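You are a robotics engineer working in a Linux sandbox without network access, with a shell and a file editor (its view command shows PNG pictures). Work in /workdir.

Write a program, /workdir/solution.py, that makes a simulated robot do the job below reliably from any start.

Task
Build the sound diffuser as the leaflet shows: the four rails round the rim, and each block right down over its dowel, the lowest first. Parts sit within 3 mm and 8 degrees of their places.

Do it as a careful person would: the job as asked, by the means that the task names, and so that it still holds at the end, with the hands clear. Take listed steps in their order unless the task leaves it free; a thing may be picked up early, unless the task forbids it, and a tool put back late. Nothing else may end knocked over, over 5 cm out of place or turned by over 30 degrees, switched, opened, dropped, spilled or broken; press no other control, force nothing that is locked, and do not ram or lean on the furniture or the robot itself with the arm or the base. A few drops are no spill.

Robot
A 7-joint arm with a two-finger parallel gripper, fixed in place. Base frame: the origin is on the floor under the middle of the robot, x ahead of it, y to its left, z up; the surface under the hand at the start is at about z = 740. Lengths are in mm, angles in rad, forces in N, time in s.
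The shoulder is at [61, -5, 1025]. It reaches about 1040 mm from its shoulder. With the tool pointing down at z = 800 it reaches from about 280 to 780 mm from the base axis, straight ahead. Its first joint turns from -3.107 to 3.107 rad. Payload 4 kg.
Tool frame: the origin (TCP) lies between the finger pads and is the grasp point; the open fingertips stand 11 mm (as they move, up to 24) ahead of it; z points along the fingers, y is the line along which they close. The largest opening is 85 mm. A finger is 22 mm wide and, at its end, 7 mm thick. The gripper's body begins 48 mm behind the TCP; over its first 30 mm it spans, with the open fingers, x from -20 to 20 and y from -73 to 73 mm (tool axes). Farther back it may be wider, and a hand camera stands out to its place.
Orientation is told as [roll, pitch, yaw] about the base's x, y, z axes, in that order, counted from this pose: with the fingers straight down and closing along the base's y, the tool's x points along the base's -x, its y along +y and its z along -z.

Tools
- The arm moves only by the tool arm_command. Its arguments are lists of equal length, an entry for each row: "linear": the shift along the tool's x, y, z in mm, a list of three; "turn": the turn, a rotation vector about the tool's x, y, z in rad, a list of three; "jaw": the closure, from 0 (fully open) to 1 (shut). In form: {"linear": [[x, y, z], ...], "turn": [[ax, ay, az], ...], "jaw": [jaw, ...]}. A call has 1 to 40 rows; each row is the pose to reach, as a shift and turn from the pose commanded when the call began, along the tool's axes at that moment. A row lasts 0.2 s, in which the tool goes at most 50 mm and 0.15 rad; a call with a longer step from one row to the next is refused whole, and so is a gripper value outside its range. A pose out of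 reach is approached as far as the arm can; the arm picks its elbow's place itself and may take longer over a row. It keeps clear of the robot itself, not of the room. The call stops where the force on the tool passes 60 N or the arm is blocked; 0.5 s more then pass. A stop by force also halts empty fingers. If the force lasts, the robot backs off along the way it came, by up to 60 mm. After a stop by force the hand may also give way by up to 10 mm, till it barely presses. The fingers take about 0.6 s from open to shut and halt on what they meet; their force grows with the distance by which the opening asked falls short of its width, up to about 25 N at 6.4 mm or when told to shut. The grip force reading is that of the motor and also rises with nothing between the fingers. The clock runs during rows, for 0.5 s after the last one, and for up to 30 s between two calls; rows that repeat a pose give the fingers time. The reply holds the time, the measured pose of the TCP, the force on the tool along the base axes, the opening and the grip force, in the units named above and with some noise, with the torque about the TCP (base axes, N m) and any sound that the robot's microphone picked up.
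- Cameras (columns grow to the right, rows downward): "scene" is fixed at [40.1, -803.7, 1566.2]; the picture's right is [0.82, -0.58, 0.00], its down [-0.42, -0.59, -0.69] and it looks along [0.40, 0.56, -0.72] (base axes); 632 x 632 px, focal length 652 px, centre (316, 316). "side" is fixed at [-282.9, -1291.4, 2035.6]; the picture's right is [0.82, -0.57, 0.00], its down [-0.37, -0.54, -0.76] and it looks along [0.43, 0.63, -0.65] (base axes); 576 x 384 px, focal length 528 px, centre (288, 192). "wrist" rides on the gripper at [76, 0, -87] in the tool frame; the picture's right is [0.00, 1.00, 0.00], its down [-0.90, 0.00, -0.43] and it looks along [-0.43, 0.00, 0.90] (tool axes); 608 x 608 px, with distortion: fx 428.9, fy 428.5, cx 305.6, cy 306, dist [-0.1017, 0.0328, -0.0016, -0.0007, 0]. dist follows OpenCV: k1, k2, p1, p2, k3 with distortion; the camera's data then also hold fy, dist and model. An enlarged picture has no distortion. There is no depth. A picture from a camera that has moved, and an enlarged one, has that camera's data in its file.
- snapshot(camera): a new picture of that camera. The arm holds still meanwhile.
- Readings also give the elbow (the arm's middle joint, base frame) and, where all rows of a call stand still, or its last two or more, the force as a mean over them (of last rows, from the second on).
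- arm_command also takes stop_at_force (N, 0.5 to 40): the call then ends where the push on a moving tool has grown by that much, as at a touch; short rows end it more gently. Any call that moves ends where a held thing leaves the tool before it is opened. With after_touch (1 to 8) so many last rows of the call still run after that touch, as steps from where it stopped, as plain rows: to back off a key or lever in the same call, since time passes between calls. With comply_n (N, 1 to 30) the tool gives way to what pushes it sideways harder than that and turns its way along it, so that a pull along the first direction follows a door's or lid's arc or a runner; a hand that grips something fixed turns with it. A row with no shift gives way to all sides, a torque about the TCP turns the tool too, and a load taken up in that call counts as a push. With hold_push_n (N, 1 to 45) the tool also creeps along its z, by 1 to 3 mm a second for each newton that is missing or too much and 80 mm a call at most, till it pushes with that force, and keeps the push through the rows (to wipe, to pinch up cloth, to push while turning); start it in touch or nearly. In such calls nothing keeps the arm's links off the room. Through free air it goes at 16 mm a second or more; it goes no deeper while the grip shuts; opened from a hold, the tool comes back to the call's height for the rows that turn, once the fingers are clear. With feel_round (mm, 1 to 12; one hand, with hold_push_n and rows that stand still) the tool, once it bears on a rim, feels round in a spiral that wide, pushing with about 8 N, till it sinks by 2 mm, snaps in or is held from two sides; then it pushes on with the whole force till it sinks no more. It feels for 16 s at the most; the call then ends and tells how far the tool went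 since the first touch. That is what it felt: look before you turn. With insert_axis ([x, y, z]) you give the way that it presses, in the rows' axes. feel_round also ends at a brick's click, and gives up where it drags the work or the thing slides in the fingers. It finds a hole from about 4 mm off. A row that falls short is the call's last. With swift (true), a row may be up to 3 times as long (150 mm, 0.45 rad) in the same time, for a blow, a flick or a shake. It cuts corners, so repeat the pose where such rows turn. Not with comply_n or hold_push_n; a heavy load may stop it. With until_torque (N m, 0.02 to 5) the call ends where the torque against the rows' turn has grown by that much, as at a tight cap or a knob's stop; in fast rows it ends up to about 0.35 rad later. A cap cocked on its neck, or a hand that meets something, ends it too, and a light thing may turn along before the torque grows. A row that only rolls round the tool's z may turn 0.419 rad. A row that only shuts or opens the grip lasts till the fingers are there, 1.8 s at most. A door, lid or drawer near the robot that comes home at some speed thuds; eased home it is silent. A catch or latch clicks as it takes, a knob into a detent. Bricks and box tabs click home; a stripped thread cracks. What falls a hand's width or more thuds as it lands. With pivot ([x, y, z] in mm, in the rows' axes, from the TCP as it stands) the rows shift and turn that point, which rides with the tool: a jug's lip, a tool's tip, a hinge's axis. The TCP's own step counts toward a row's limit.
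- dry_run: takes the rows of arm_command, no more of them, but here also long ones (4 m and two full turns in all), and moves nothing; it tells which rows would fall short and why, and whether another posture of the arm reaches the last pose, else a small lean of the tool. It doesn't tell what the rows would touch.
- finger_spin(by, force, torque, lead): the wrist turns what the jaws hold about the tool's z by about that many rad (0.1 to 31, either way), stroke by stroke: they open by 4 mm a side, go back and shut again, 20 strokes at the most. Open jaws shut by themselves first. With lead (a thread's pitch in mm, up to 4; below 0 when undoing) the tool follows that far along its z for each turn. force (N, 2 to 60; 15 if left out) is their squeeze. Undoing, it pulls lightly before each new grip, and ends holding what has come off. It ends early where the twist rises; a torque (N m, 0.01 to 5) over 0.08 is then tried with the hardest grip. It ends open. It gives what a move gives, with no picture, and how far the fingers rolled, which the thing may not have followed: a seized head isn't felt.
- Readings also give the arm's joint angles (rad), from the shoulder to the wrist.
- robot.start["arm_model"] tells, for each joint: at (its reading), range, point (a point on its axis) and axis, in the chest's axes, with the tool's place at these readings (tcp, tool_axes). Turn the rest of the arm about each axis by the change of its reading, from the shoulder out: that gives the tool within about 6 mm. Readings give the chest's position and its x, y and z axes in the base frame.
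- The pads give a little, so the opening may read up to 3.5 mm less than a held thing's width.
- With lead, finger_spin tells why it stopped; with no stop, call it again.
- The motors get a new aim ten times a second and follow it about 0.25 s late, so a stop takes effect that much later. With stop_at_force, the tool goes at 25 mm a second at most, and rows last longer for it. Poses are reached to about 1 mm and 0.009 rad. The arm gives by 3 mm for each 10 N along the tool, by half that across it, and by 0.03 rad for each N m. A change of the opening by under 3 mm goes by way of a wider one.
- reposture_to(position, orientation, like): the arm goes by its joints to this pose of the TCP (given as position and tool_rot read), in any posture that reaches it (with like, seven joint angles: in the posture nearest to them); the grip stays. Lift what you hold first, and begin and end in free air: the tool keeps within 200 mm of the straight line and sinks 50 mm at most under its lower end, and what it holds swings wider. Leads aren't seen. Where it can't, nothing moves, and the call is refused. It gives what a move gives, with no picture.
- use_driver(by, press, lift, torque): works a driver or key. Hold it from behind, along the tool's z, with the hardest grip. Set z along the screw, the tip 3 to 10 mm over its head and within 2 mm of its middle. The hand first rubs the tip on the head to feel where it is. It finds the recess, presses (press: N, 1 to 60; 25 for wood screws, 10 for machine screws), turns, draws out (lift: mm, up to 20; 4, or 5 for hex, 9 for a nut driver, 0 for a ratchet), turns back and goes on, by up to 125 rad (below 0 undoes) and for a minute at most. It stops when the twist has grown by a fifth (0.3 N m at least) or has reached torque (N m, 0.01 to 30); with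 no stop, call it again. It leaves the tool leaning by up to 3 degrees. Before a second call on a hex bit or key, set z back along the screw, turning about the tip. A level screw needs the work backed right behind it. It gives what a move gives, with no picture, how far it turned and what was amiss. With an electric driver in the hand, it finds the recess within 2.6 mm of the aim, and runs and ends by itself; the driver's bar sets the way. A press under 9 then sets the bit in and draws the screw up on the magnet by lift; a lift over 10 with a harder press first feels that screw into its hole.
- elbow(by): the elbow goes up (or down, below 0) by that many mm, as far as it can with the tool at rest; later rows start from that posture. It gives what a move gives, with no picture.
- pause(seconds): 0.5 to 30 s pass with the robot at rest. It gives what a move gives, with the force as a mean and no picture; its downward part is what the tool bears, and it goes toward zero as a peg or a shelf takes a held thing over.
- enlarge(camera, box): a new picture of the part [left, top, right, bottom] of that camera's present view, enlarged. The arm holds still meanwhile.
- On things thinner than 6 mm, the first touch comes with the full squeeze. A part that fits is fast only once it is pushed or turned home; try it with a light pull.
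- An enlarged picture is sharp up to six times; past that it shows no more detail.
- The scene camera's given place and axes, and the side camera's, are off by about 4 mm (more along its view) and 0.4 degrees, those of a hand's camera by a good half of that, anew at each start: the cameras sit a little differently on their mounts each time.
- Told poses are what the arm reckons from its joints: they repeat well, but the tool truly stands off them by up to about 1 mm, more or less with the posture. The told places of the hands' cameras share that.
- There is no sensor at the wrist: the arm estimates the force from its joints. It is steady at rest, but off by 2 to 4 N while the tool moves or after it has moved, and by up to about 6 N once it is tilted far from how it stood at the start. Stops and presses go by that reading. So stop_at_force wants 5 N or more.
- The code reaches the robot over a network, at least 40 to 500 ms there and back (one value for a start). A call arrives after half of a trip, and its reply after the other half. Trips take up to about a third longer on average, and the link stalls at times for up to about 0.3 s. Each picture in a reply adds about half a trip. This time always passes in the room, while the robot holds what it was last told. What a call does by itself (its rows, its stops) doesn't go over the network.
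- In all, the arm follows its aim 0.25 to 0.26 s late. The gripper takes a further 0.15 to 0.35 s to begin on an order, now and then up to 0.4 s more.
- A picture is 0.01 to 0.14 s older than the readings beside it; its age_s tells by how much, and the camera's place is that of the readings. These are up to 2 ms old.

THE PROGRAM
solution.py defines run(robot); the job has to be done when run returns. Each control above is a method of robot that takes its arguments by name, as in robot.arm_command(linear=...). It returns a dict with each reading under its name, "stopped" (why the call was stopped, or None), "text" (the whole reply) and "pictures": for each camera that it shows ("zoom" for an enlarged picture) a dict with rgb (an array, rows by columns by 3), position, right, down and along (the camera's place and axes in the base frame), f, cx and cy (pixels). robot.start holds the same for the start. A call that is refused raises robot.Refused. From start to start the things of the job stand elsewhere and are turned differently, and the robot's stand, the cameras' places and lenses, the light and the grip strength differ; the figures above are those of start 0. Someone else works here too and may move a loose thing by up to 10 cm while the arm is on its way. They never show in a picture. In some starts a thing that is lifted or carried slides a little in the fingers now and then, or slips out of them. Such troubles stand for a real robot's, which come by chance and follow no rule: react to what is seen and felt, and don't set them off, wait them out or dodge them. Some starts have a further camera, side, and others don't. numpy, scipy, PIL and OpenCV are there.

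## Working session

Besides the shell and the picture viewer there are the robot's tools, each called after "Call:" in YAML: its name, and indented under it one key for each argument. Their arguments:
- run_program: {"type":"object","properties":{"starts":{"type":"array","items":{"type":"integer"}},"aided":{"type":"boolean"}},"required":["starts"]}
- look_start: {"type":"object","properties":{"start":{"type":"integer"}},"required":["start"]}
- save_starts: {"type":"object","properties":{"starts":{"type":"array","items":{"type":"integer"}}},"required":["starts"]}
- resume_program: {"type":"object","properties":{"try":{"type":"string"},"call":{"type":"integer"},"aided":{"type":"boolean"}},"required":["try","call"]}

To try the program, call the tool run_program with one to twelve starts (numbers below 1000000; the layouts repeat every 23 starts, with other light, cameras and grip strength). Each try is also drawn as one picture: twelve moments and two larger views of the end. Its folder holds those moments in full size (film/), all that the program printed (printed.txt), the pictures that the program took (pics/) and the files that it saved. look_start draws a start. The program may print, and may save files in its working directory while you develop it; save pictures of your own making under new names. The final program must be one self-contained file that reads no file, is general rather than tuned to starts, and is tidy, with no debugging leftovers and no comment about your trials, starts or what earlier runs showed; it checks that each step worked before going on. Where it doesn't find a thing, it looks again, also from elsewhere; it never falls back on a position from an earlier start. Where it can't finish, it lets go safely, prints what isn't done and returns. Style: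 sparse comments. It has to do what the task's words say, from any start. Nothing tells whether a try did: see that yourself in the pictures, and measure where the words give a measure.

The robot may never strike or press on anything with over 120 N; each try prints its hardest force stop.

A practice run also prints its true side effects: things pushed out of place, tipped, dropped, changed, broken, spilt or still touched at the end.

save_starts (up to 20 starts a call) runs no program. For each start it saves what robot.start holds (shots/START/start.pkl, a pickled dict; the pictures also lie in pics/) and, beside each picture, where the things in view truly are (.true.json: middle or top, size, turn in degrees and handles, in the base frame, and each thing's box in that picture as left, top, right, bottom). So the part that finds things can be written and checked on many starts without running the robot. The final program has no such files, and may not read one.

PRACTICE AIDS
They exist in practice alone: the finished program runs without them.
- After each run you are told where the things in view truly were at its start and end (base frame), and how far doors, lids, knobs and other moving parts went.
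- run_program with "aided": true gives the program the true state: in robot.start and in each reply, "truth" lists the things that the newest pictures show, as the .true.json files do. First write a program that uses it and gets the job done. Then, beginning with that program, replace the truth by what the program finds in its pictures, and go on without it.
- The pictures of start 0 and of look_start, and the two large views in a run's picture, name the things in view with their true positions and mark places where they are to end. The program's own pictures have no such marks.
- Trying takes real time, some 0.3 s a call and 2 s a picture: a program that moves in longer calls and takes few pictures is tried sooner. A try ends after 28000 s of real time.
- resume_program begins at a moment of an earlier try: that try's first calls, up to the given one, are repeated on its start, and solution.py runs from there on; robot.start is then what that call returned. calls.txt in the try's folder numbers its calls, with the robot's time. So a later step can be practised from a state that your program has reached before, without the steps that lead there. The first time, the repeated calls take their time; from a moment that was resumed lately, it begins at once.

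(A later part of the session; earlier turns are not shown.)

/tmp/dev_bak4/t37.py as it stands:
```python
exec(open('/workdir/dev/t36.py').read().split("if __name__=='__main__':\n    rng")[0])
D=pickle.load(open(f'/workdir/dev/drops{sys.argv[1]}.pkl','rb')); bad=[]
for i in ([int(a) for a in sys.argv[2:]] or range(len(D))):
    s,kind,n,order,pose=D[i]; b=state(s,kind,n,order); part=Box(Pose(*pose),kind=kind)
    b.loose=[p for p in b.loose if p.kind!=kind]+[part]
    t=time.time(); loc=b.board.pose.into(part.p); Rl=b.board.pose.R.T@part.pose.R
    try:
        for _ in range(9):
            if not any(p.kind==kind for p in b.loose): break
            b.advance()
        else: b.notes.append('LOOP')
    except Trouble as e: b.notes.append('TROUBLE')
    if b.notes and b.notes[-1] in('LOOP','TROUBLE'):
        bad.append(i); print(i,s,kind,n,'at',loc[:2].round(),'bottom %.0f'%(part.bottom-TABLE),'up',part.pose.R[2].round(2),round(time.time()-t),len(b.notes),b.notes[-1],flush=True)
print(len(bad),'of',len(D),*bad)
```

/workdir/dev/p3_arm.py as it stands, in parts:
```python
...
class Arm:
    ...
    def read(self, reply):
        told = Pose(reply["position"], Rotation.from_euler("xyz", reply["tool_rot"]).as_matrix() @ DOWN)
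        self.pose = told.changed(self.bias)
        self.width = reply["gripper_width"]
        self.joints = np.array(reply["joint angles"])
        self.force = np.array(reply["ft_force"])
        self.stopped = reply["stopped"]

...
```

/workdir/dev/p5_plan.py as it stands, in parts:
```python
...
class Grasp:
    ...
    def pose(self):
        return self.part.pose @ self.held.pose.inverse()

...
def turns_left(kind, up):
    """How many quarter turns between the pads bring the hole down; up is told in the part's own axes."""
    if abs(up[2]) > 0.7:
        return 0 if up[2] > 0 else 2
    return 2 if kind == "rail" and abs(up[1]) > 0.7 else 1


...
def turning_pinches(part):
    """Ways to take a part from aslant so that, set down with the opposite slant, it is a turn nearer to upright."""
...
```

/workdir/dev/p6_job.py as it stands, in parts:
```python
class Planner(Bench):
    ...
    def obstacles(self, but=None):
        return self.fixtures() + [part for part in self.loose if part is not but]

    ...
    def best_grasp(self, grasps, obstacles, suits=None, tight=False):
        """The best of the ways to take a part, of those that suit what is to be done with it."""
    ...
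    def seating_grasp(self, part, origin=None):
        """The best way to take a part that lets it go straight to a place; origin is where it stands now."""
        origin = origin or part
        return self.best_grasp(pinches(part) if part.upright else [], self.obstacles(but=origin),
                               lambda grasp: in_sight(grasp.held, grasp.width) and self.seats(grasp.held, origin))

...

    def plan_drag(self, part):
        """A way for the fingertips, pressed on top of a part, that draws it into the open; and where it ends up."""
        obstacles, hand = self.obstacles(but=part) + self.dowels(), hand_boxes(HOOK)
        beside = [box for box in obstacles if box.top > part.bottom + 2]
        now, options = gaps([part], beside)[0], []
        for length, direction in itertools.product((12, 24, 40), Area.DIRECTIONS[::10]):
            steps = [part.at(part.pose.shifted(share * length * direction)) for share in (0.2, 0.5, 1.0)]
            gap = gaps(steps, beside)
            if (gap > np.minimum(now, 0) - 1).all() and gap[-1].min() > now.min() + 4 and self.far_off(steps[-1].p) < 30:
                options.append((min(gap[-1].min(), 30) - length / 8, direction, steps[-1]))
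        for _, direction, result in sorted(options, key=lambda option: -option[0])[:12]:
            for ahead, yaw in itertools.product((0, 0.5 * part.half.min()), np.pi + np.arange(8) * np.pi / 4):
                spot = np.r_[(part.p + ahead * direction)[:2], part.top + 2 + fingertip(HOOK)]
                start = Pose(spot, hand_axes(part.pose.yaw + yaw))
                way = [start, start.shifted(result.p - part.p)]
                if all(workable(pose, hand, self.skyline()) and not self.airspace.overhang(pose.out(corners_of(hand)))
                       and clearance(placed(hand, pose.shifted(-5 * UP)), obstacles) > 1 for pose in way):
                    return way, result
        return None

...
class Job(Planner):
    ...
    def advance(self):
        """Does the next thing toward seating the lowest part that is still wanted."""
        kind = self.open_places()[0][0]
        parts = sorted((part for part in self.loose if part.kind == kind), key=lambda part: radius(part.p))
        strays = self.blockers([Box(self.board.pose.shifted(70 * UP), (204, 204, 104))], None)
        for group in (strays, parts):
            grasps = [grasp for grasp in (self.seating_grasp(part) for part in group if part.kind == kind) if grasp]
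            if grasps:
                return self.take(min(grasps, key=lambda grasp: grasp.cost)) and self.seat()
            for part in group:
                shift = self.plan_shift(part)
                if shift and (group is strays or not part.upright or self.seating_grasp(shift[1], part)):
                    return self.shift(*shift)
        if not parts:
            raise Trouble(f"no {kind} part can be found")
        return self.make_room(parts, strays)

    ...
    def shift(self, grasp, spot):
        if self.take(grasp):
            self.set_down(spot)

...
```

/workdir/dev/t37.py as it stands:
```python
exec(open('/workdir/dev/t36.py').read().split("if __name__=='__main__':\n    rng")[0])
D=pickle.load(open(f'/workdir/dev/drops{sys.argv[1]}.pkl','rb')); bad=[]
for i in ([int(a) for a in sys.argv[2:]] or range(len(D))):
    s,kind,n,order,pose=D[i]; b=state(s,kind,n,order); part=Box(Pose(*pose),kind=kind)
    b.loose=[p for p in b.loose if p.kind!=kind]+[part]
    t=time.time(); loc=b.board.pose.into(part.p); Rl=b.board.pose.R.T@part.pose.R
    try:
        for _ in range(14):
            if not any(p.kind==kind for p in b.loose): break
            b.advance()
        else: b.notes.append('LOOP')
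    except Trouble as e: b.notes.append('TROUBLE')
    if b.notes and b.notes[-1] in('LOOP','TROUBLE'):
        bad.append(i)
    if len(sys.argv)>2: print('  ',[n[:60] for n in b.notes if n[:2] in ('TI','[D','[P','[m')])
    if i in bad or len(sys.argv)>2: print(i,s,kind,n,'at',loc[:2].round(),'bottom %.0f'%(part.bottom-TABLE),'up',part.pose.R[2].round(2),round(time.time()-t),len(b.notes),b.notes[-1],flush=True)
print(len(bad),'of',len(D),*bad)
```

```bash
cd /workdir; cp -r dev /tmp/dev_bak5; python3 - <<'E'
p='/workdir/dev/p6_job.py'
s=open(p).read()
s=s.replace("""                if shift and (group is strays or not part.upright or self.seating_grasp(shift[1], part)):
""","""                if shift and (group is strays or self.gains(part, shift[1])):
""")
s=s.replace('''    def plan_drag(self, part):''','''    def gains(self, part, spot):
        """Whether a part would be nearer to being seated at a spot than where it is."""
        if part.upright:
            return bool(self.seating_grasp(spot, part))
        return (turns_left(part.kind, spot.pose.R[2]) < turns_left(part.kind, part.pose.R[2])
                or not self.best_grasp(turning_pinches(part), self.obstacles(but=part)))

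    def plan_drag(self, part):''')
open(p,'w').write(s)
E
(timeout 550 python3 dev/t37.py 1 50 > /tmp/a.txt 2>&1 &  timeout 550 python3 dev/t37.py 2 45 75 > /tmp/b.txt 2>&1; wait); cat /tmp/a.txt /tmp/b.txt
```

```text
   ['[move rail 426>520 room 79 s1 t52]', '[move brown 674>660 room 113 s0 t7]', '[move white 454>485 room 42 s0 t0]', '[move orange 566>590 room 48 s0 t0]', '[move white 406>590 room 43 s0 t0]', '[move rail 520>380 room 32 s0 t32]']
50 5 rail 1 at [-53. -97.] bottom 41 up [ 0. -0. -1.] 39 8 [move rail 520>380 room 32 s0 t32]
0 of 100
   ['TIGHT', '[move rail 517>590 room 74 s2 t0]', '[move rail 590>415 room 65 s1 t58]', '[move rail 415>520 room 75 s1 t0]', '[move brown 647>625 room 75 s0 t0]', '[move orange 395>415 room 59 s0 t0]', '[move white 605>660 room 48 s0 t0]', '[move white 442>555 room 23 s0 t0]', '[move rail 520>415 room 53 s0 t38]']
45 12 rail 2 at [  79. -135.] bottom 0 up [0.   0.87 0.49] 46 12 [move rail 520>415 room 53 s0 t38]
   ['[move rail 538>660 room 66 s2 t0]', '[move rail 660>590 room 78 s1 t58]', '[move orange 598>485 room 67 s0 t0]', '[move white 544>660 room 45 s0 t0]', '[move brown 646>555 room 47 s0 t0]', '[move brown 555>415 room 40 s0 t0]', '[move brown 613>555 room 47 s0 t0]', '[move rail 590>625 room 54 s0 t52]']
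75 11 rail 3 at [92. 21.] bottom 23 up [-0.03 -0.94  0.33] 41 10 [move rail 590>625 room 54 s0 t52]
0 of 100
```

```bash
cd /workdir; (timeout 560 python3 dev/t7.py 0 1 2 3 4 5 6 7 8 9 10 11 > /tmp/a.txt 2>&1 &  timeout 560 python3 dev/t7.py 12 13 14 15 16 17 18 19 20 21 22 > /tmp/b.txt 2>&1; wait); cut -c1-260 /tmp/a.txt /tmp/b.txt
```

```text
0 17 edge: path 114 goals 72 r36/-26/c11.5 [move rail 779>625 room 53 s0 t36] b29/-17/c2.5 [move brown 800>520 room 160 s0 t29]
1 15 edge: path 104 goals 82 r36/-5/c5.0 [move rail 884>485 room 69 s0 t36] o0/0/c5.0 b29/-17/c2.5 [move brown 845>520 room 104 s0 t29]
2 20 edge: path 143 goals 101
3 13 edge: path 142 goals 101 r36/60/c13.3 [move rail 882>450 room 23 s0 t36]
4 13 edge: path 148 goals 103 r29/-26/c6.4
5 11 edge: path 132 goals 90 r29/-4/c4.4 b22/-13/c1.9
6 16 edge: path 154 goals 112 r36/-5/c5.0 [PULL 772>742 d54 a-23 tilt16] o22/-6/c2.4
7 17 edge: path 63 goals 63 r36/-5/c5.3 r29/-26/c5.8 [move rail 828>555 room 84 s0 t29] b22/-13/c1.9
8 17 edge: path 125 goals 84 b29/-17/c2.5 [move brown 799>520 room 222 s0 t29]
9 12 edge: path 60 goals 38
10 19 edge: path 135 goals 95 b36/-21/c3.3 [move brown 842>520 room 143 s0 t36]
11 12 edge: path 124 goals 82 r29/-4/c4.4 r7/-79/c6.9
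12 37 edge: path 110 goals 93 t22/-9/c2.3 [move teal 760>520 room 70 s0 t22] [PULL 850>832 d46 a18 tilt24] r29/-4/c4.4 [PULL 899>843 d112 a-46 tilt42] r29/18/c5.3 [move rail 843>625 room 28 s0 t29] o43/-7/c5.7 [move orange 677>625 room 71 s0 t43] b29/-17/c2.5 
13 22 edge: path 94 goals 53 r14/-23/c4.7 [PULL 864>846 d45 a18 tilt27] r36/-5/c9.0 [move rail 846>625 room 55 s0 t36] b29/-17/c2.5 [move brown 780>520 room 104 s0 t29]
14 12 edge: path 60 goals 29 r29/-4/c7.8 [move rail 820>625 room 107 s0 t29] b22/-13/c1.9
15 19 edge: path 157 goals 116 o0/0/c5.1
16 18 edge: path 124 goals 82 [PULL 780>757 d44 a18 tilt16] b22/-13/c1.9
17 19 edge: path 154 goals 112 r29/44/c6.4 [PULL 842>825 d46 a18 tilt23] r14/-75/c6.3 b22/-13/c1.9
18 19 edge: path 87 goals 40 r29/-4/c4.4 [PULL 781>752 d53 a-23 tilt17] [move brown 660>520 room 128 s0 t0] [move teal 535>485 room 79 s0 t0] b22/-13/c1.9
19 29 edge: path 52 goals 17 r36/60/c7.9 t22/-9/c1.9 [move teal 773>520 room 132 s0 t22] [PULL 877>860 d47 a18 tilt29] r36/-5/c5.0 [move rail 860>590 room 36 s0 t36]
20 12 edge: path 123 goals 83 b22/-13/c2.6
21 16 edge: path 151 goals 95 r14/-52/c7.1
22 13 edge: path 95 goals 55 r14/-23/c5.3
```

```bash
cd /workdir; cat dev/p2_vision.py
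```

```text
# ---------------------------------------------------------------- pictures


class View:
    """A picture with its camera. mount corrects the told place of the camera, in the camera's axes."""

    def __init__(self, picture, mount=Pose(), width=None, known=(), grey=None):
        self.told = Pose(picture["position"], Rotation.from_matrix(
            np.array([picture["right"], picture["down"], picture["along"]]).T).as_matrix())
        self.pose = self.told @ mount
        self.tool = self.told @ CAMERA.inverse()
        self.focal = np.array([picture["f"], picture.get("fy", picture["f"])])
        self.centre = np.array([picture["cx"], picture["cy"]]) - 0.5
        self.dist = np.array(picture.get("dist", np.zeros(5)), float)
        self.blind = [] if width is None else placed(finger_boxes(width), self.tool)
        self.rgb = np.asarray(picture["rgb"])[..., :3].astype(np.float32)
        self.shape = self.rgb.shape[:2]
        self.free = self.mask_behind(self.blind, 1.0) < 0.5
        logs = np.log(cv2.GaussianBlur(self.rgb, (0, 0), 1.0) + 3)
        bare = (self.free & ~self.outline(known, 10.0))[::4, ::4]
        self.grey = self.neutral(logs[::4, ::4][bare]) if grey is None or bare.mean() > 0.08 else grey
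        logs -= self.grey
        self.red, self.yellow = logs[..., 0] - logs[..., 1], logs[..., 1] - logs[..., 2]
        self.light = logs[..., 1]
        self.maps = {}

    @staticmethod
    def neutral(pixels):
        """The table's colour, as logarithms."""
        tint = -np.diff(pixels, axis=1)
        middle = np.zeros(2)
        keep = np.ones(len(pixels), bool)
        for limit in (0.28, 0.12):
            near = (norm(tint - middle) < limit) & (pixels[:, 1] > np.log(40))
            if near.sum() > 50:
                keep, middle = near, np.median(tint[near], axis=0)
        level = np.percentile(pixels[keep, 1], 60)
        return np.float32([level + middle[0], level, level - middle[1]])

    @property
    def eye(self):
        return self.pose.p

    def project(self, points, pose=None):
        local = (pose or self.pose).into(points)
        xy = local[..., :2] / np.maximum(local[..., 2:], 1.0)
        if self.dist.any():
            k1, k2, p1, p2, _ = self.dist
            x, y = xy[..., 0], xy[..., 1]
            r2 = np.minimum(x * x + y * y, 3.0)
            gain = 1 + k1 * r2 + k2 * r2 * r2
            xy = np.stack([x * gain + 2 * p1 * x * y + p2 * (r2 + 2 * x * x),
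                           y * gain + p1 * (r2 + 2 * y * y) + 2 * p2 * x * y], axis=-1)
        return np.clip(xy * self.focal + self.centre, -2e4, 2e4)

    def rays(self, pixels):
        xy = (np.asarray(pixels, float) - self.centre) / self.focal
        xy = cv2.undistortPoints(xy.reshape(-1, 1, 2), np.eye(3), self.dist).reshape(-1, 2)
        return np.c_[xy, np.ones(len(xy))] @ self.pose.R.T

    def on_level(self, pixels, z):
        rays = self.rays(pixels)
        return self.eye + rays * ((z - self.eye[2]) / np.minimum(rays[:, 2:], -1e-3))

    def scale(self, point):
        """Pixels to a mm."""
        return self.focal[0] / max(self.pose.into(point)[2], 30.0)

    def inside(self, pixels, margin=2.0):
        return ((pixels > margin) & (pixels < np.array(self.shape[::-1]) - 1 - margin)).all(-1)

    def sees(self, points, boxes=(), grow=0.5):
        return self.inside(self.project(points)) & ~hidden(points, self.eye, self.blind + list(boxes), grow)

    def mask_behind(self, boxes, grow, cell=4):
        rows, columns = self.shape
        if not boxes:
            return np.zeros(self.shape, np.float32)
        v, u = np.mgrid[(cell - 1) / 2:rows:cell, (cell - 1) / 2:columns:cell]
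        far = self.eye + 3000 * self.rays(np.c_[u.ravel(), v.ravel()])
        mask = hidden(far, self.eye, boxes, grow).reshape(u.shape).astype(np.float32)
        return cv2.resize(mask, (columns, rows))

    def outline(self, boxes, grow):
        mask = np.zeros(self.shape, np.uint8)
        for box in boxes:
            corners = box.pose.out(Box.SIGNS * (box.half + grow))
            if self.pose.into(corners)[:, 2].min() > 15:
                steps = np.linspace(0, 1, 5)[:, None, None, None]
                points = (corners[:, None] * steps + corners[None] * (1 - steps)).reshape(-1, 3)
                cv2.fillConvexPoly(mask, cv2.convexHull(np.int32(np.round(self.project(points)))), 1)
        return mask > 0

    def colour(self, kind):
        """How much each pixel looks like a thing of this kind, from 0 to 1."""
        if kind not in self.maps:
            red, yellow, light = self.red, self.yellow, self.light
            if kind == "teal":
                like = ramp(-red, 0.12, 0.3)
            elif kind == "warm":
                like = np.maximum(ramp(red, 0.28, 0.35), ramp(red, 0.1, 0.2) * ramp(yellow - 1.12 * red, 0.06, -0.04))
            elif kind in ("orange", "brown"):
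                glow = (yellow + 0.5 * light - 0.17) * (1 if kind == "orange" else -1)
                like = self.colour("warm") * ramp(glow, -0.16, -0.04)
            elif kind == "rail":
                like = ramp(yellow, 0.16, 0.27) * ramp(red, 0.39, 0.31) * ramp(yellow - 1.2 * red, -0.04, 0.06)
            else:
                like = ramp(np.hypot(red, yellow), 0.26, 0.16)
                like *= ramp(light, 0.04, 0.2) if kind == "white" else ramp(light, -0.2, -0.4)
            self.maps[kind] = like.astype(np.float32)
        return self.maps[kind]


def sample(image, pixels):
    grid = pixels.reshape(len(pixels), -1, 2).astype(np.float32)
    values = cv2.remap(image, grid, None, cv2.INTER_LINEAR, borderMode=cv2.BORDER_REPLICATE)
    return values.reshape(pixels.shape[:-1] + image.shape[2:])


# ---------------------------------------------------------------- fitting edges

CREASE, RIM, BRIGHT_RIM = 0, 1, 2
BLOOM = 0.3  # pixels by which white spreads over black


def box_marks(box, view):
    """Short pieces of the box's visible edges: middle, half span, a point inside, type and weight."""
    eye = box.pose.into(view.eye)
    scale = view.scale(box.p)
    slant = np.abs(np.abs(eye) - box.half) / norm(eye)
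    rows = []
    for a, i, j in ((0, 1, 2), (1, 2, 0), (2, 0, 1)):
        for si, sj in itertools.product((-1, 1), repeat=2):
            sees_i, sees_j = si * eye[i] > box.half[i], sj * eye[j] > box.half[j]
            if not (sees_i or sees_j):
                continue
            length = 2 * box.half[a] * scale * np.sqrt(1 - (eye[a] / norm(eye)) ** 2)
            if length < 7:
                continue
            # A face seen nearly edge on brings two edges too close together to tell apart.
            thin = min(2 * box.half[j] * slant[i] * scale if sees_i else 9,
                       2 * box.half[i] * slant[j] * scale if sees_j else 9)
            if thin < 3 and sees_i and sees_j:
                continue
            count = int(np.clip(length / 9, 1, 4 + box.half[a] / 3))
            span = 0.84 * box.half[a] / count
            corner = np.array([si, sj]) * box.half[[i, j]]
            bulge = unit(np.ones(2) if sees_i and sees_j else np.abs(corner - eye[[i, j]])[::-1])
            corner -= np.sign(corner) * ROUNDING * (1 - bulge)
            for k in range(count):
                row = np.zeros(11)
                row[[a, i, j]] = (2 * k + 1 - count) * span, *corner
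                row[3 + a] = span
                row[6 + a] = row[a]
                row[9:] = (CREASE, 0.25) if sees_i and sees_j else (RIM, 1.0 if thin >= 3 else 0.3)
                rows.append(row)
    rows = np.array(rows).reshape(-1, 11)
    return np.c_[box.pose.out(rows[:, :3]), rows[:, 3:6] @ box.pose.R.T, box.pose.out(rows[:, 6:9]), rows[:, 9:]]


def dowel_marks(feet, view):
    """The same for the outlines of dowels."""
    angles = np.arange(12) * np.pi / 6
    outward = np.tile(np.c_[np.cos(angles), np.sin(angles), 0 * angles], (len(feet), 1))
    feet = np.repeat(feet, len(angles), axis=0)
    along = np.cross(UP, outward)
    sight = unit(feet - view.eye)
    across = unit(np.cross(along, sight))
    across *= np.sign((across * outward).sum(1))[:, None]
    rings = np.array([feet + r * outward + z * UP for r, z in DOWEL_RINGS])
    points = rings[(unit(rings - view.eye) * across).sum(-1).argmax(0), np.arange(len(feet))]
    ones = np.ones(len(feet))
    return np.c_[points, 0.5 * along, points - 3 * outward, BRIGHT_RIM * ones, ones]


def find_edges(view, marks, reach, kind):
    """For each mark: its outward normal in the picture, the nearest good edge along it and its contrast."""
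    points, spans, inside, types = marks[:, :3], marks[:, 3:6], marks[:, 6:9], marks[:, 9]
    line = view.project(points[:, None] + np.linspace(-1, 1, 5)[:, None] * spans[:, None])
    normal = unit((line[:, -1] - line[:, 0]) @ np.array([[0.0, 1.0], [-1.0, 0.0]]))
    normal *= np.where(((line[:, 2] - view.project(inside)) * normal).sum(1) < 0, -1, 1)[:, None]
    offsets = np.arange(-round(2 * reach) - 5, round(2 * reach) + 6) / 2
    grid = line[:, :, None] + offsets[:, None] * normal[:, None, None]
    profile = sample(view.rgb, grid).mean(1)
    slope = 2 * ndimage.gaussian_filter1d(profile, 1.3, axis=1, order=1, mode="nearest")
    steep = np.where((types == BRIGHT_RIM)[:, None], np.maximum(-slope[..., :2].mean(-1), 0),
                     norm(slope) / np.sqrt(3))
    contrast = steep / (ndimage.uniform_filter1d(profile.mean(-1), 9, axis=1) + 15)
    merit = np.sqrt(contrast) * np.exp(-0.5 * (offsets / (0.9 * reach)) ** 2)
    if kind in ("rail", "orange", "teal", "brown"):
        like = sample(view.colour("warm" if kind in ("orange", "brown") else kind), grid).mean(1)
        within, beyond = np.roll(like, 4, axis=1), np.roll(like, -4, axis=1)
        merit *= np.where((types == RIM)[:, None], 0.15 + within * (1 - 0.6 * beyond),
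                          0.15 + np.minimum(within, beyond))
    merit *= (steep >= np.roll(steep, 1, axis=1)) & (steep > np.roll(steep, -1, axis=1))
    best = merit[:, 5:-5].argmax(1) + 5
    rows = np.arange(len(marks))
    before, peak, after = (steep[rows, best + k] for k in (-1, 0, 1))
    offset = offsets[best] + 0.25 * np.clip((after - before) / np.maximum(2 * peak - before - after, 1e-6), -1, 1)
    inner, outer = (profile[rows, best + k].mean(-1) + 5 for k in (-4, 4))
    offset -= BLOOM * (inner - outer) / (inner + outer)
    return normal, line[:, 2] + offset[:, None] * normal, contrast[rows, best] * (merit[rows, best] > 0)


class Edges:
    """The edges that a view shows near some boxes and dowels; trust is the weight of each box."""

    def __init__(self, view, boxes, feet, others, reach, trust=None):
        groups = [(box_marks(box, view), box, 1.0 if trust is None else trust[k]) for k, box in enumerate(boxes)]
        if len(feet):
            groups.append((dowel_marks(feet, view), None, 1.0))
        found = [np.zeros((0, 10))]
        for marks, box, weight in groups:
            screens = [b for b in list(boxes) + list(others) if b is not box]
            marks = marks[view.sees(marks[:, :3] + marks[:, 3:6], screens) & view.sees(marks[:, :3] - marks[:, 3:6], screens)]
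            if len(marks):
                pixels = np.clip(reach * view.scale(marks[:, :3].mean(0)), 2.0, 40.0)
                normal, edge, contrast = find_edges(view, marks, pixels, box.kind if box else None)
                found.append(np.c_[marks[:, :3], normal, edge, contrast, weight * marks[:, 10], marks[:, 9]])
        found = np.vstack(found)
        self.view = view
        self.points, self.normal, self.edge = found[:, :3], found[:, 3:5], found[:, 5:7]
        self.contrast, self.type = found[:, 7], found[:, 9]
        self.weight = found[:, 8] * ramp(self.contrast, 0.008, 0.04)

    def misfit(self, motion=Pose(), camera=None):
        return ((self.view.project(motion.out(self.points), camera) - self.edge) * self.normal).sum(1)

    def agreeing(self, tolerance=0.8):
        """Which marks have an edge within so many mm."""
        if not len(self.points):
            return np.zeros(0, bool)
        limit = max(1.0, tolerance * self.view.scale(self.points.mean(0)))
        return (np.abs(self.misfit()) < limit) & (self.contrast > 0.012)

    def sharpness(self):
        """The share of the marks that lie on an edge to a fraction of a pixel, all directions counting alike."""
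        if not len(self.points):
            return 0.0
        close = np.exp(-0.5 * (self.misfit() / 0.6) ** 2) * (self.contrast > 0.012)
        weight = np.where(self.type == CREASE, 0.7, 1.0) / ((self.normal @ self.normal.T) ** 2 > 0.7).sum(1)
        return float(weight @ close / (weight.sum() + weight.mean()))


def solve(misfit, weight, x, sigma, softness):
    """Robust least squares from x, with a prior about zero; parameters of no sigma stay as they are."""
    sigma = np.asarray(sigma, float)
    free = np.flatnonzero(sigma)
    x = x.copy()
    error = misfit(x)
    steps = 1e-3 * np.eye(len(x)) * sigma
    jacobian = np.array([(misfit(x + steps[k]) - error) * 1e3 for k in free]).T.reshape(len(error), len(free))
    prior, z = x[free] / sigma[free], np.zeros(len(free))
    for soft in (3 * softness, 2 * softness, softness, softness, softness):
        w = 4 * weight / (1 + ((error + jacobian @ z) / soft) ** 2) ** 1.5
        normal = jacobian.T @ (w[:, None] * jacobian) + np.eye(len(free))
        z = -np.linalg.solve(normal, jacobian.T @ (w * error) + prior)
    x[free] += z * sigma[free]
    spread = np.zeros(len(x))
    spread[free] = np.sqrt(np.diag(np.linalg.inv(normal))) * sigma[free]
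    return x, spread


def nudge(x):
    return Pose(x[:3], turn(x[3:6]))


def fit(views, boxes, sigma, reaches, others=(), feet=(), frame=None, trust=None):
    """The rigid motion that lays the boxes and dowels on their edges, and how uncertain it is.

    sigma tells how far they may be off along and about the frame's axes; reaches are search widths in mm.
    """
    frame = frame or Pose(boxes[0].p)
    back = frame.inverse()
    x, spread = np.zeros(6), np.array(sigma, float)
    for reach in reaches:
        motion = frame @ nudge(x) @ back
        moved_feet = motion.out(feet) if len(feet) else ()
        found = [Edges(view, placed(boxes, motion), moved_feet, others, reach, trust) for view in views]
        undo = motion.inverse()

        def misfit(y):
            change = frame @ nudge(y) @ back @ undo
            return np.concatenate([edges.misfit(change) for edges in found])

        softness = max(0.6, 0.25 * reach * views[0].scale(frame.p))
        x, spread = solve(misfit, np.concatenate([edges.weight for edges in found]), x, sigma, softness)
    return frame @ nudge(x) @ back, spread


def face_points(box, eye):
    """Points spread over the faces that look at the eye, their share of the view, and which face upward."""
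    local = box.pose.into(eye)
    points, shares, upward = [np.zeros((0, 3))], [np.zeros(0)], [np.zeros(0, bool)]
    for a, i, j in ((0, 1, 2), (1, 2, 0), (2, 0, 1)):
        if abs(local[a]) > box.half[a]:
< truncated lines 299-400 >
...n_level(pixels, level)[:, :2]
    middle, extent = cv2.minEnclosingCircle(spots.astype(np.float32))
    n = int(min(extent + 14 + 0.15 * length, 330) / cell)
    y, x = np.mgrid[-n:n + 1, -n:n + 1] * cell
    grid = view.project(np.dstack([x + middle[0], y + middle[1], np.full(x.shape, level)]))
    valid = sample(view.free.astype(np.float32), grid) * view.inside(grid)
    smooth = cv2.GaussianBlur(view.rgb, (0, 0), max(0.5, 0.5 * cell * view.scale([*middle, level])))
    logs = np.log(sample(smooth, grid) + 15)
    layers = np.dstack([logs[..., 0], logs[..., 2], sample(view.colour(kind), grid) * valid, valid]).astype(np.float32)
    a, b = round(length / 2 / cell), round(width / 2 / cell)
    period = np.pi / 2 if length == width else np.pi
    steps = int(period / min(0.13, 2.2 * cell / length * 1.3))
    best = np.zeros(x.shape, np.float32)
    yaws = np.zeros(x.shape, np.float32)
    for yaw in np.arange(steps) * period / steps:
        spin = cv2.getRotationMatrix2D((n, n), np.degrees(yaw), 1)
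        turned = cv2.warpAffine(layers, spin, x.shape)
        like, shown = (cv2.blur(turned[..., k], (2 * a - 3, 2 * b - 3), borderType=cv2.BORDER_CONSTANT) for k in (2, 3))
        fill = ramp(like / (shown + 1e-3), 0.7, 0.92) * ramp(shown, 0.5, 0.7)
        if fill.max() < 0.1:
            continue
        sure = cv2.erode(turned[..., 3], np.ones((3, 3)))[..., None] > 0.9
        sides, rough = [], 0
        for dx, dy, window, shift in ((1, 0, (1, 2 * b - 1), a), (0, 1, (2 * a - 1, 1), b)):
            slope = cv2.Sobel(turned[..., :2], -1, dx, dy, ksize=1) * sure
            strength = norm(cv2.blur(slope, window))
            strength /= strength + 0.09
            sides += [np.roll(strength, s * shift, axis=dx) for s in (-1, 1)]
            rough = rough + cv2.blur(strength, (max(1, 2 * a - 7), max(1, 2 * b - 7)))
        score = fill * (np.mean(sides, axis=0) + 0.3 * np.min(sides, axis=0) - 0.35 * rough)
        score = cv2.warpAffine(score.astype(np.float32), spin, x.shape, flags=cv2.WARP_INVERSE_MAP | cv2.INTER_LINEAR)
        yaws[score > best] = yaw
        best = np.maximum(best, score)
    peaks = np.argwhere((best == ndimage.maximum_filter(best, 5)) & (best > 0.15))
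    peaks = sorted(peaks, key=lambda k: -best[tuple(k)])[:count]
    return [(middle[0] + x[i, j], middle[1] + y[i, j], float(yaws[i, j])) for i, j in peaks]


def guesses(view, kind, explained, lying=False):
    """Boxes of a kind, resting on the table, for the patches that nothing explains yet."""
    size = np.array(SIZES[kind])
    rest = turn([0.0, np.pi / 2, 0.0]) if lying else np.eye(3)
    length, width, height = np.round(np.abs(rest) @ size, 6)
    boxes = []
    for pixels, area in patches(view, kind, explained):
        count = min(8, 2 + int(area / (length * width)))
        for x, y, yaw in top_faces(view, kind, pixels, length, width, TABLE + height, count):
            box = Box(Pose((x, y, TABLE + height / 2), about_z(yaw) @ rest), kind=kind)
            box = box.moved(fit([view], [box], FLAT, (4.0, 2.0))[0])
            seen, agreement = judge(view, box, explained)
            box.quality = seen * agreement
            boxes.append(box)
    return [box for box in boxes if box.quality > 0.15 or kind == "board"]


def pick_out(views, boxes, known):
    """Those of the guessed boxes that the views bear out, none inside another."""
    distinct = []
    for box in sorted(boxes, key=lambda b: -b.quality):
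        if not any(b.kind == box.kind and norm(b.p - box.p) < 4 for b in distinct) and clearance([box], known) > -3:
            seen, agreement = rate(views, box, known)
            box.quality = agreement * min(1.0, 0.5 + 0.5 * seen)
            distinct.append(box)
    chosen = []
    for box in sorted(distinct, key=lambda b: -b.quality):
        if box.quality > 0.12 and clearance([box], chosen) > -3:
            chosen.append(box)
    # Tall things hide low ones, so they are settled first.
    kept = []
    for box in sorted(chosen, key=lambda b: -b.top):
        others = known + kept
        box = box.moved(fit(views, [box], FLAT, (3.0, 1.5), others)[0])
        seen, box.quality = rate(views, box, others)
        if box.quality > 0.55 and seen > 0.55 and clearance([box], others) > -3:
            kept.append(box)
    return kept


def hole_signs(view, part, others):
    """For each of the part's holes that the view should show: up to 1 if there is a dark spot, to -1 if not."""
    angles = np.arange(10) * np.pi / 5
    ring = np.c_[np.cos(angles), np.sin(angles)] @ part.pose.R[:, :2].T
    signs = []
    for hole in holes(part):
        pixels = -8 * (unit(view.eye - hole) @ part.pose.R[:, 2]) * view.scale(hole)
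        if pixels > 3.5 and view.sees(hole + 8 * ring, others).all():
            inner, outer = (sample(view.light, view.project(hole + r * ring)) for r in (2.0, 8.0))
            darker = np.percentile(outer, 25) - np.percentile(inner, 20)
            trace("hole", part.kind, round(pixels, 1), round(darker, 2)) if darker > 0.1 else None  # dev
            signs.append(np.clip((darker - 0.22) / 0.12, -1, 1) * ramp(pixels, 2.0, 7.0))
    return signs


def oriented(views, part, others):
    """The part, turned in its place so that its hole is where the views show it, or where they don't rule it out."""
    count = 4 if part.kind == "rail" else 2
    options = [part.at(part.pose @ Pose(R=turn([2 * np.pi * k / count, 0.0, 0.0]))) for k in range(count)]
    votes = [sum(sum(hole_signs(view, option, others)) for view in views) + 0.3 * (k == 0)
             for k, option in enumerate(options)]
    best = options[int(np.argmax(votes))]
    return best.pose.shifted((part.bottom - best.bottom) * UP)


def overlay(view, values, points):
    """A score for poses: the mean of a picture of values where a body's points fall."""
    values = np.pad(cv2.GaussianBlur(np.float32(values * view.free), (0, 0), 3)[1:-1, 1:-1], 1)
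    return lambda p, R: sample(values, view.project(points @ R.transpose(0, 2, 1) + p[:, None])).mean(1)


def intrusion(boxes, points, weight):
    """A score for poses that counts against a body's points lying in the table or in the boxes."""
    def score(p, R):
        spots = points @ R.transpose(0, 2, 1) + p[:, None]
        depth = TABLE - spots[..., 2]
        for box in boxes:
            depth = np.maximum(depth, (box.half - np.abs(box.pose.into(spots))).min(-1))
        return -weight * ramp(depth, -1.0, 6.0).mean(1)
    return score


def swarm(scores, places, turns, step):
    """The best of many poses, each improved by random steps; the best first."""
    random = np.random.default_rng(0)
    best = np.argsort(-sum(score(places, turns) for score in scores))[:30]
    p, R = places[best], turns[best]
    for size in 0.82 ** np.arange(14):
        change = size * random.normal(size=(len(p), 30, 6)) * step
        change[:, 0] = 0
        p = (p[:, None] + change[..., :3]).reshape(-1, 3)
        R = turn(change[..., 3:].reshape(-1, 3)) @ np.repeat(R, 30, axis=0)
        total = sum(score(p, R) for score in scores)
        best = total.reshape(-1, 30).argmax(1) + np.arange(0, len(p), 30)
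        p, R, total = p[best], R[best], total[best]
    return [Pose(p[k], R[k]) for k in np.argsort(-total)]


def look_alikes(kind, boxes):
    return [box for box in boxes if box.kind in (kind, None) or {box.kind, kind} == {"orange", "brown"}]


def find_fallen(views, kind, known):
    """A part that lies at any height and in any attitude, if there is one that nothing known explains."""
    half = np.array(SIZES[kind]) / 2
    points = np.array(list(itertools.product(*(np.linspace(2 - h, h - 2, int(2.5 + h / 14)) for h in half))))
    alike, solid = look_alikes(kind, known), [box for box in known if box.kind]
    boards, parts = ([box for box in solid if (box.kind == "board") == wanted] for wanted in (True, False))
    scores, spots = [], []
    for view in views:
        like = view.colour("warm" if kind in ("orange", "brown") else kind)
        unlike = 1 - like
        if kind == "white":
            grey = ramp(np.hypot(view.red, view.yellow), 0.26, 0.16) * ramp(view.light, -0.55, -0.35)
            like, unlike = np.maximum(like, 0.7 * grey * view.outline(boards, -3.0)), unlike * (1 - 0.8 * grey)
        like = like * ~view.outline(alike if kind == "white" else look_alikes(kind, parts), 1.5)
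        scores.append(overlay(view, like - unlike * ~view.outline(parts, 1.0), points))
        spots += [view.on_level([pixels.mean(0)], TABLE + z)[0]
                  for pixels, _ in patches(view, kind, alike) for z in range(12, 140, 12)]
    if not spots:
        return None
    scores.append(intrusion(solid, points, 1.5 * len(views)))
    random = np.random.default_rng(0)
    places = random.choice(spots, 4000) + random.normal(0, 0.25 * half.max(), (4000, 3)) * (1, 1, 0.3)
    poses = swarm(scores, places, Rotation.random(4000, random_state=0).as_matrix(), (7, 7, 7, 0.25, 0.25, 0.25))[:8]
    if kind == "white":
        poses += [pose @ Pose(R=turn(np.pi / 2 * axis)) for pose in poses[:3] for axis in np.eye(3)[:2]]
    found = []
    for pose in poses:
        box = Box(pose, kind=kind)
        box = box.moved(fit(views, [box], TUMBLED, (5.0, 4.0, 2.5, 1.5), solid)[0])
        seen, box.quality = rate(views, box, solid)
        trace("fallen", kind, pose.p, box.p, box.pose.R[2], round(seen, 1), round(box.quality, 2), round(clearance([box], solid), 1))  # dev
        if seen > 0.8 and box.quality > 0.62 and box.bottom > TABLE - 3 and clearance([box], solid) > -3:
            found.append(box)
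    return max(found, key=lambda box: box.quality, default=None)


def find_moved(views, assembly):
    """The motion by which the board and all on it have been pushed over the table, roughly."""
    board, parts = assembly[0], assembly[1:]
    grid = np.array([(x, y, board.half[2]) for x in np.linspace(-105, 105, 9) for y in np.linspace(-105, 105, 9)])
    rim = grid[np.abs(grid[:, :2]).max(1) == 105] * (1.06, 1.06, 1)
    bare = grid[~hidden(board.pose.out(grid), board.p + 1e4 * UP, parts)]
    scores = [overlay(view, weight * view.colour("board"), points)
              for view in views for weight, points in ((1.0, bare), (-0.7, rim))]
    for kind in {part.kind for part in parts}:
        tops = [part.pose.out(Box.SIGNS[1::2] * part.half * (0.8, 0.7, 1)) for part in parts if part.kind == kind]
        scores += [overlay(view, 0.5 * view.colour(kind), board.pose.into(np.vstack(tops))) for view in views]
    change = np.random.default_rng(0).uniform(-1, 1, (4000, 6)) * (130, 130, 0, 0, 0, np.pi / 4)
    pose = swarm(scores, board.p + change[:, :3], turn(change[:, 3:]) @ board.pose.R, (10, 10, 0, 0, 0, 0.1))[0]
    return pose @ board.pose.inverse()


def find_leaflet(views, board):
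    """The leaflet behind the board, by its white paper and its two rows of four pictures."""
    width, height = LEAFLET_SIZE
    marks = [(u + du, v + dv, -1.0) for u in (-150, -50, 50, 150) for v in (58, 188)
             for du, dv in ((0, 0), (20, 0), (-20, 0), (0, 18), (0, -18))]
    marks += [(u, v, 1.0) for u in range(-200, 201, 50) for v in (6, 143, height - 4)]
    marks += [(s * (width / 2 - 5), v, 1.0) for s in (-1, 1) for v in range(20, 290, 35)]
    marks += [(u, v, -0.5) for u in range(-200, 201, 50) for v in (-8, height + 8)]
    marks += [(s * (width / 2 + 8), v, -0.5) for s in (-1, 1) for v in range(20, 290, 35)]
    u, v, shade = np.array(marks).T
    images = [cv2.GaussianBlur(view.light, (0, 0), 2.5 * view.scale(board.p)) for view in views]

    def score(poses):
        back = v * np.sin(LEAFLET_LEAN)
        c, s = np.cos(poses[:, 2:]), np.sin(poses[:, 2:])
        points = np.dstack([poses[:, :1] + c * back - s * u, poses[:, 1:2] + s * back + c * u,
                            TABLE + 2 + 0 * c + v * np.cos(LEAFLET_LEAN)])
        total, shown = 0.0, 0.0
        for view, image in zip(views, images):
            pixels = view.project(points)
            seen = view.inside(pixels) * sample(view.free.astype(np.float32), pixels)
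            count = seen.sum(1, keepdims=True) + 1e-6
            a, b = (seen * (z - (seen * z).sum(1, keepdims=True) / count)
                    for z in (np.clip(sample(image, pixels), -0.6, 0.7), shade))
            share = (count[:, 0] / len(shade)) ** 2
            total = total + share * (a * b).sum(1) / (norm(a) * norm(b) + 0.3)
            shown = shown + share
        return total / (shown + 0.2)

    away = bearing(board.p)
    coarse = np.array([(*(board.p + about_z(yaw) @ (back, aside, 0))[:2], yaw)
                       for yaw in away + np.arange(-0.9, 0.91, 0.1)
                       for back in range(90, 460, 16) for aside in range(-220, 221, 20)])
    steps = np.array(list(itertools.product((-1, 0, 1), repeat=3))) * (8.0, 8.0, 0.04)
    results = []
    for pose in coarse[np.argsort(-score(coarse))[:8]]:
        for size in (1, 1, 1, 0.5, 0.5, 0.25, 0.25):
            trial = pose + size * steps
            scores = score(trial)
            pose = trial[scores.argmax()]
        results.append((scores.max(), tuple(pose)))
    quality, pose = max(results)
    sheet = leaflet_box(*pose)
    sheet.quality = quality
    return sheet


def all_dowels(board):
    return np.vstack([dowel_feet(board, kind, quarter) for kind in STEPS for quarter in range(4)])


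def find_board(views):
    """The bare board: of the dark squares, the one on which the most dowels show."""
    boards = [box for view in views for box in guesses(view, "board", [])]
    for board in boards:
        board.quality = max(Edges(view, [], all_dowels(board), [], 3.0).agreeing(3.0).sum() for view in views)
    return max(boards, key=lambda board: board.quality, default=None)


def calibrate(views, board, others, mount):
    """The wrist camera's true seat on its mount and the board's pose, from several views of the board."""
    sigma = (3.0,) * 3 + (0.008,) * 3 + (8.0, 8.0, 0.4, 0.003, 0.003, 0.05) + (0.4,) * (3 * len(views))
    frame = Pose(board.p)
    x = np.r_[mount.p, turn_of(mount.R), np.zeros(len(sigma) - 6)]

    def cameras(y):
        return [(view.told @ nudge(y[:6])).shifted(y[12 + 3 * k:15 + 3 * k]) for k, view in enumerate(views)]

    def motion(y):
        return frame @ nudge(y[6:12]) @ frame.inverse()

    for reach in (7.0, 5.0, 3.0, 1.5, 1.0, 1.0):
        now = board.moved(motion(x))
        for view, camera in zip(views, cameras(x)):
            view.pose = camera
        found = [Edges(view, [now], all_dowels(now) if reach < 6 else (), others, reach) for view in views]
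        undo = motion(x).inverse()

        def misfit(y):
            return np.concatenate([e.misfit(motion(y) @ undo, camera) for e, camera in zip(found, cameras(y))])

        x, _ = solve(misfit, np.concatenate([e.weight for e in found]), x, sigma, max(0.6, 0.5 * reach))
    agreement = np.concatenate([e.agreeing() for e in found])
    return nudge(x[:6]), board.moved(motion(x)), agreement.mean() if len(agreement) else 0.0
```

```bash
cd /workdir; ls runs | tail -4; ps aux | grep python | head
```

```text
019_start47
019_start50
020_start49
020_start52
agent     7185  0.0  0.0   4320  2644 ?        S    00:34   0:00 grep python
```

```bash
cd /workdir; ls runs/020_start52; grep -n "TROUBLE\|fallen found\|Stopped" runs/020_start52/trace.txt | head -20; wc -l runs/020_start52/calls.txt; head -5 runs/020_start52/calls.txt | cut -c1-200; grep -n "TROUBLE\|fallen found\|Stopped" runs/020_start49/trace.txt | tail -22
```

```text
calls.txt
film
film.png
kept.pkl
pics
printed.txt
solution.py
trace.txt
201:  394 TROUBLE injected rail 1 0.5 [623.99 -29.71 864.83]
204:  398 TROUBLE the hand was stopped on its way down
383:  742 TROUBLE no rail part can be taken
400:  777 TROUBLE no rail part can be taken
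418:  807 TROUBLE no rail part can be taken
436:  837 TROUBLE no rail part can be taken
437:  837 Stopped nothing more comes of it
318 runs/020_start52/calls.txt
1 1.1 s arm_command
2 4.0 s reposture_to
3 7.5 s arm_command
4 8.0 s snapshot
5 10.7 s arm_command
236:  455 TROUBLE injected white 1 0.56 [ 667.27 -114.33  846.19]
239:  457 TROUBLE the hand was stopped on its way down
299:  543 TROUBLE injected white 1 0.64 [ 598.92 -114.66  851.98]
302:  546 TROUBLE the hand was stopped on its way down
424:  765 TROUBLE injected orange 0 0.77 [ 653.28 -116.49  908.68]
426:  767 TROUBLE the hand was stopped on its way
524:  892 TROUBLE injected orange 1 0.72 [669.67 -78.19 870.  ]
527:  894 TROUBLE the hand was stopped on its way down
679: 1166 TROUBLE injected teal 1 0.6 [ 702.91 -186.42  915.14]
682: 1168 TROUBLE the hand was stopped on its way down
736: 1216 fallen found teal [ 695.96 -187.64  801.87] [-0.09  0.19  0.98]
843: 1386 TROUBLE injected teal 0 0.87 [ 562.7  -180.95  928.36]
845: 1387 TROUBLE the hand was stopped on its way
906: 1449 TROUBLE the part did not come up in the fingers
1109: 1733 TROUBLE injected brown 1 0.65 [633.8  -45.66 941.22]
1112: 1735 TROUBLE the hand was stopped on its way down
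1308: 1930 TROUBLE no white part can be found
1415: 2062 fallen found brown [633.48 -88.   816.37] [-0.71 -0.7   0.04]
1453: 2088 TROUBLE no white part can be found
1591: 2264 TROUBLE the hand was stopped on its way
1603: 2281 TROUBLE the hand was stopped on its way
1604: 2281 Stopped nothing more comes of it
```

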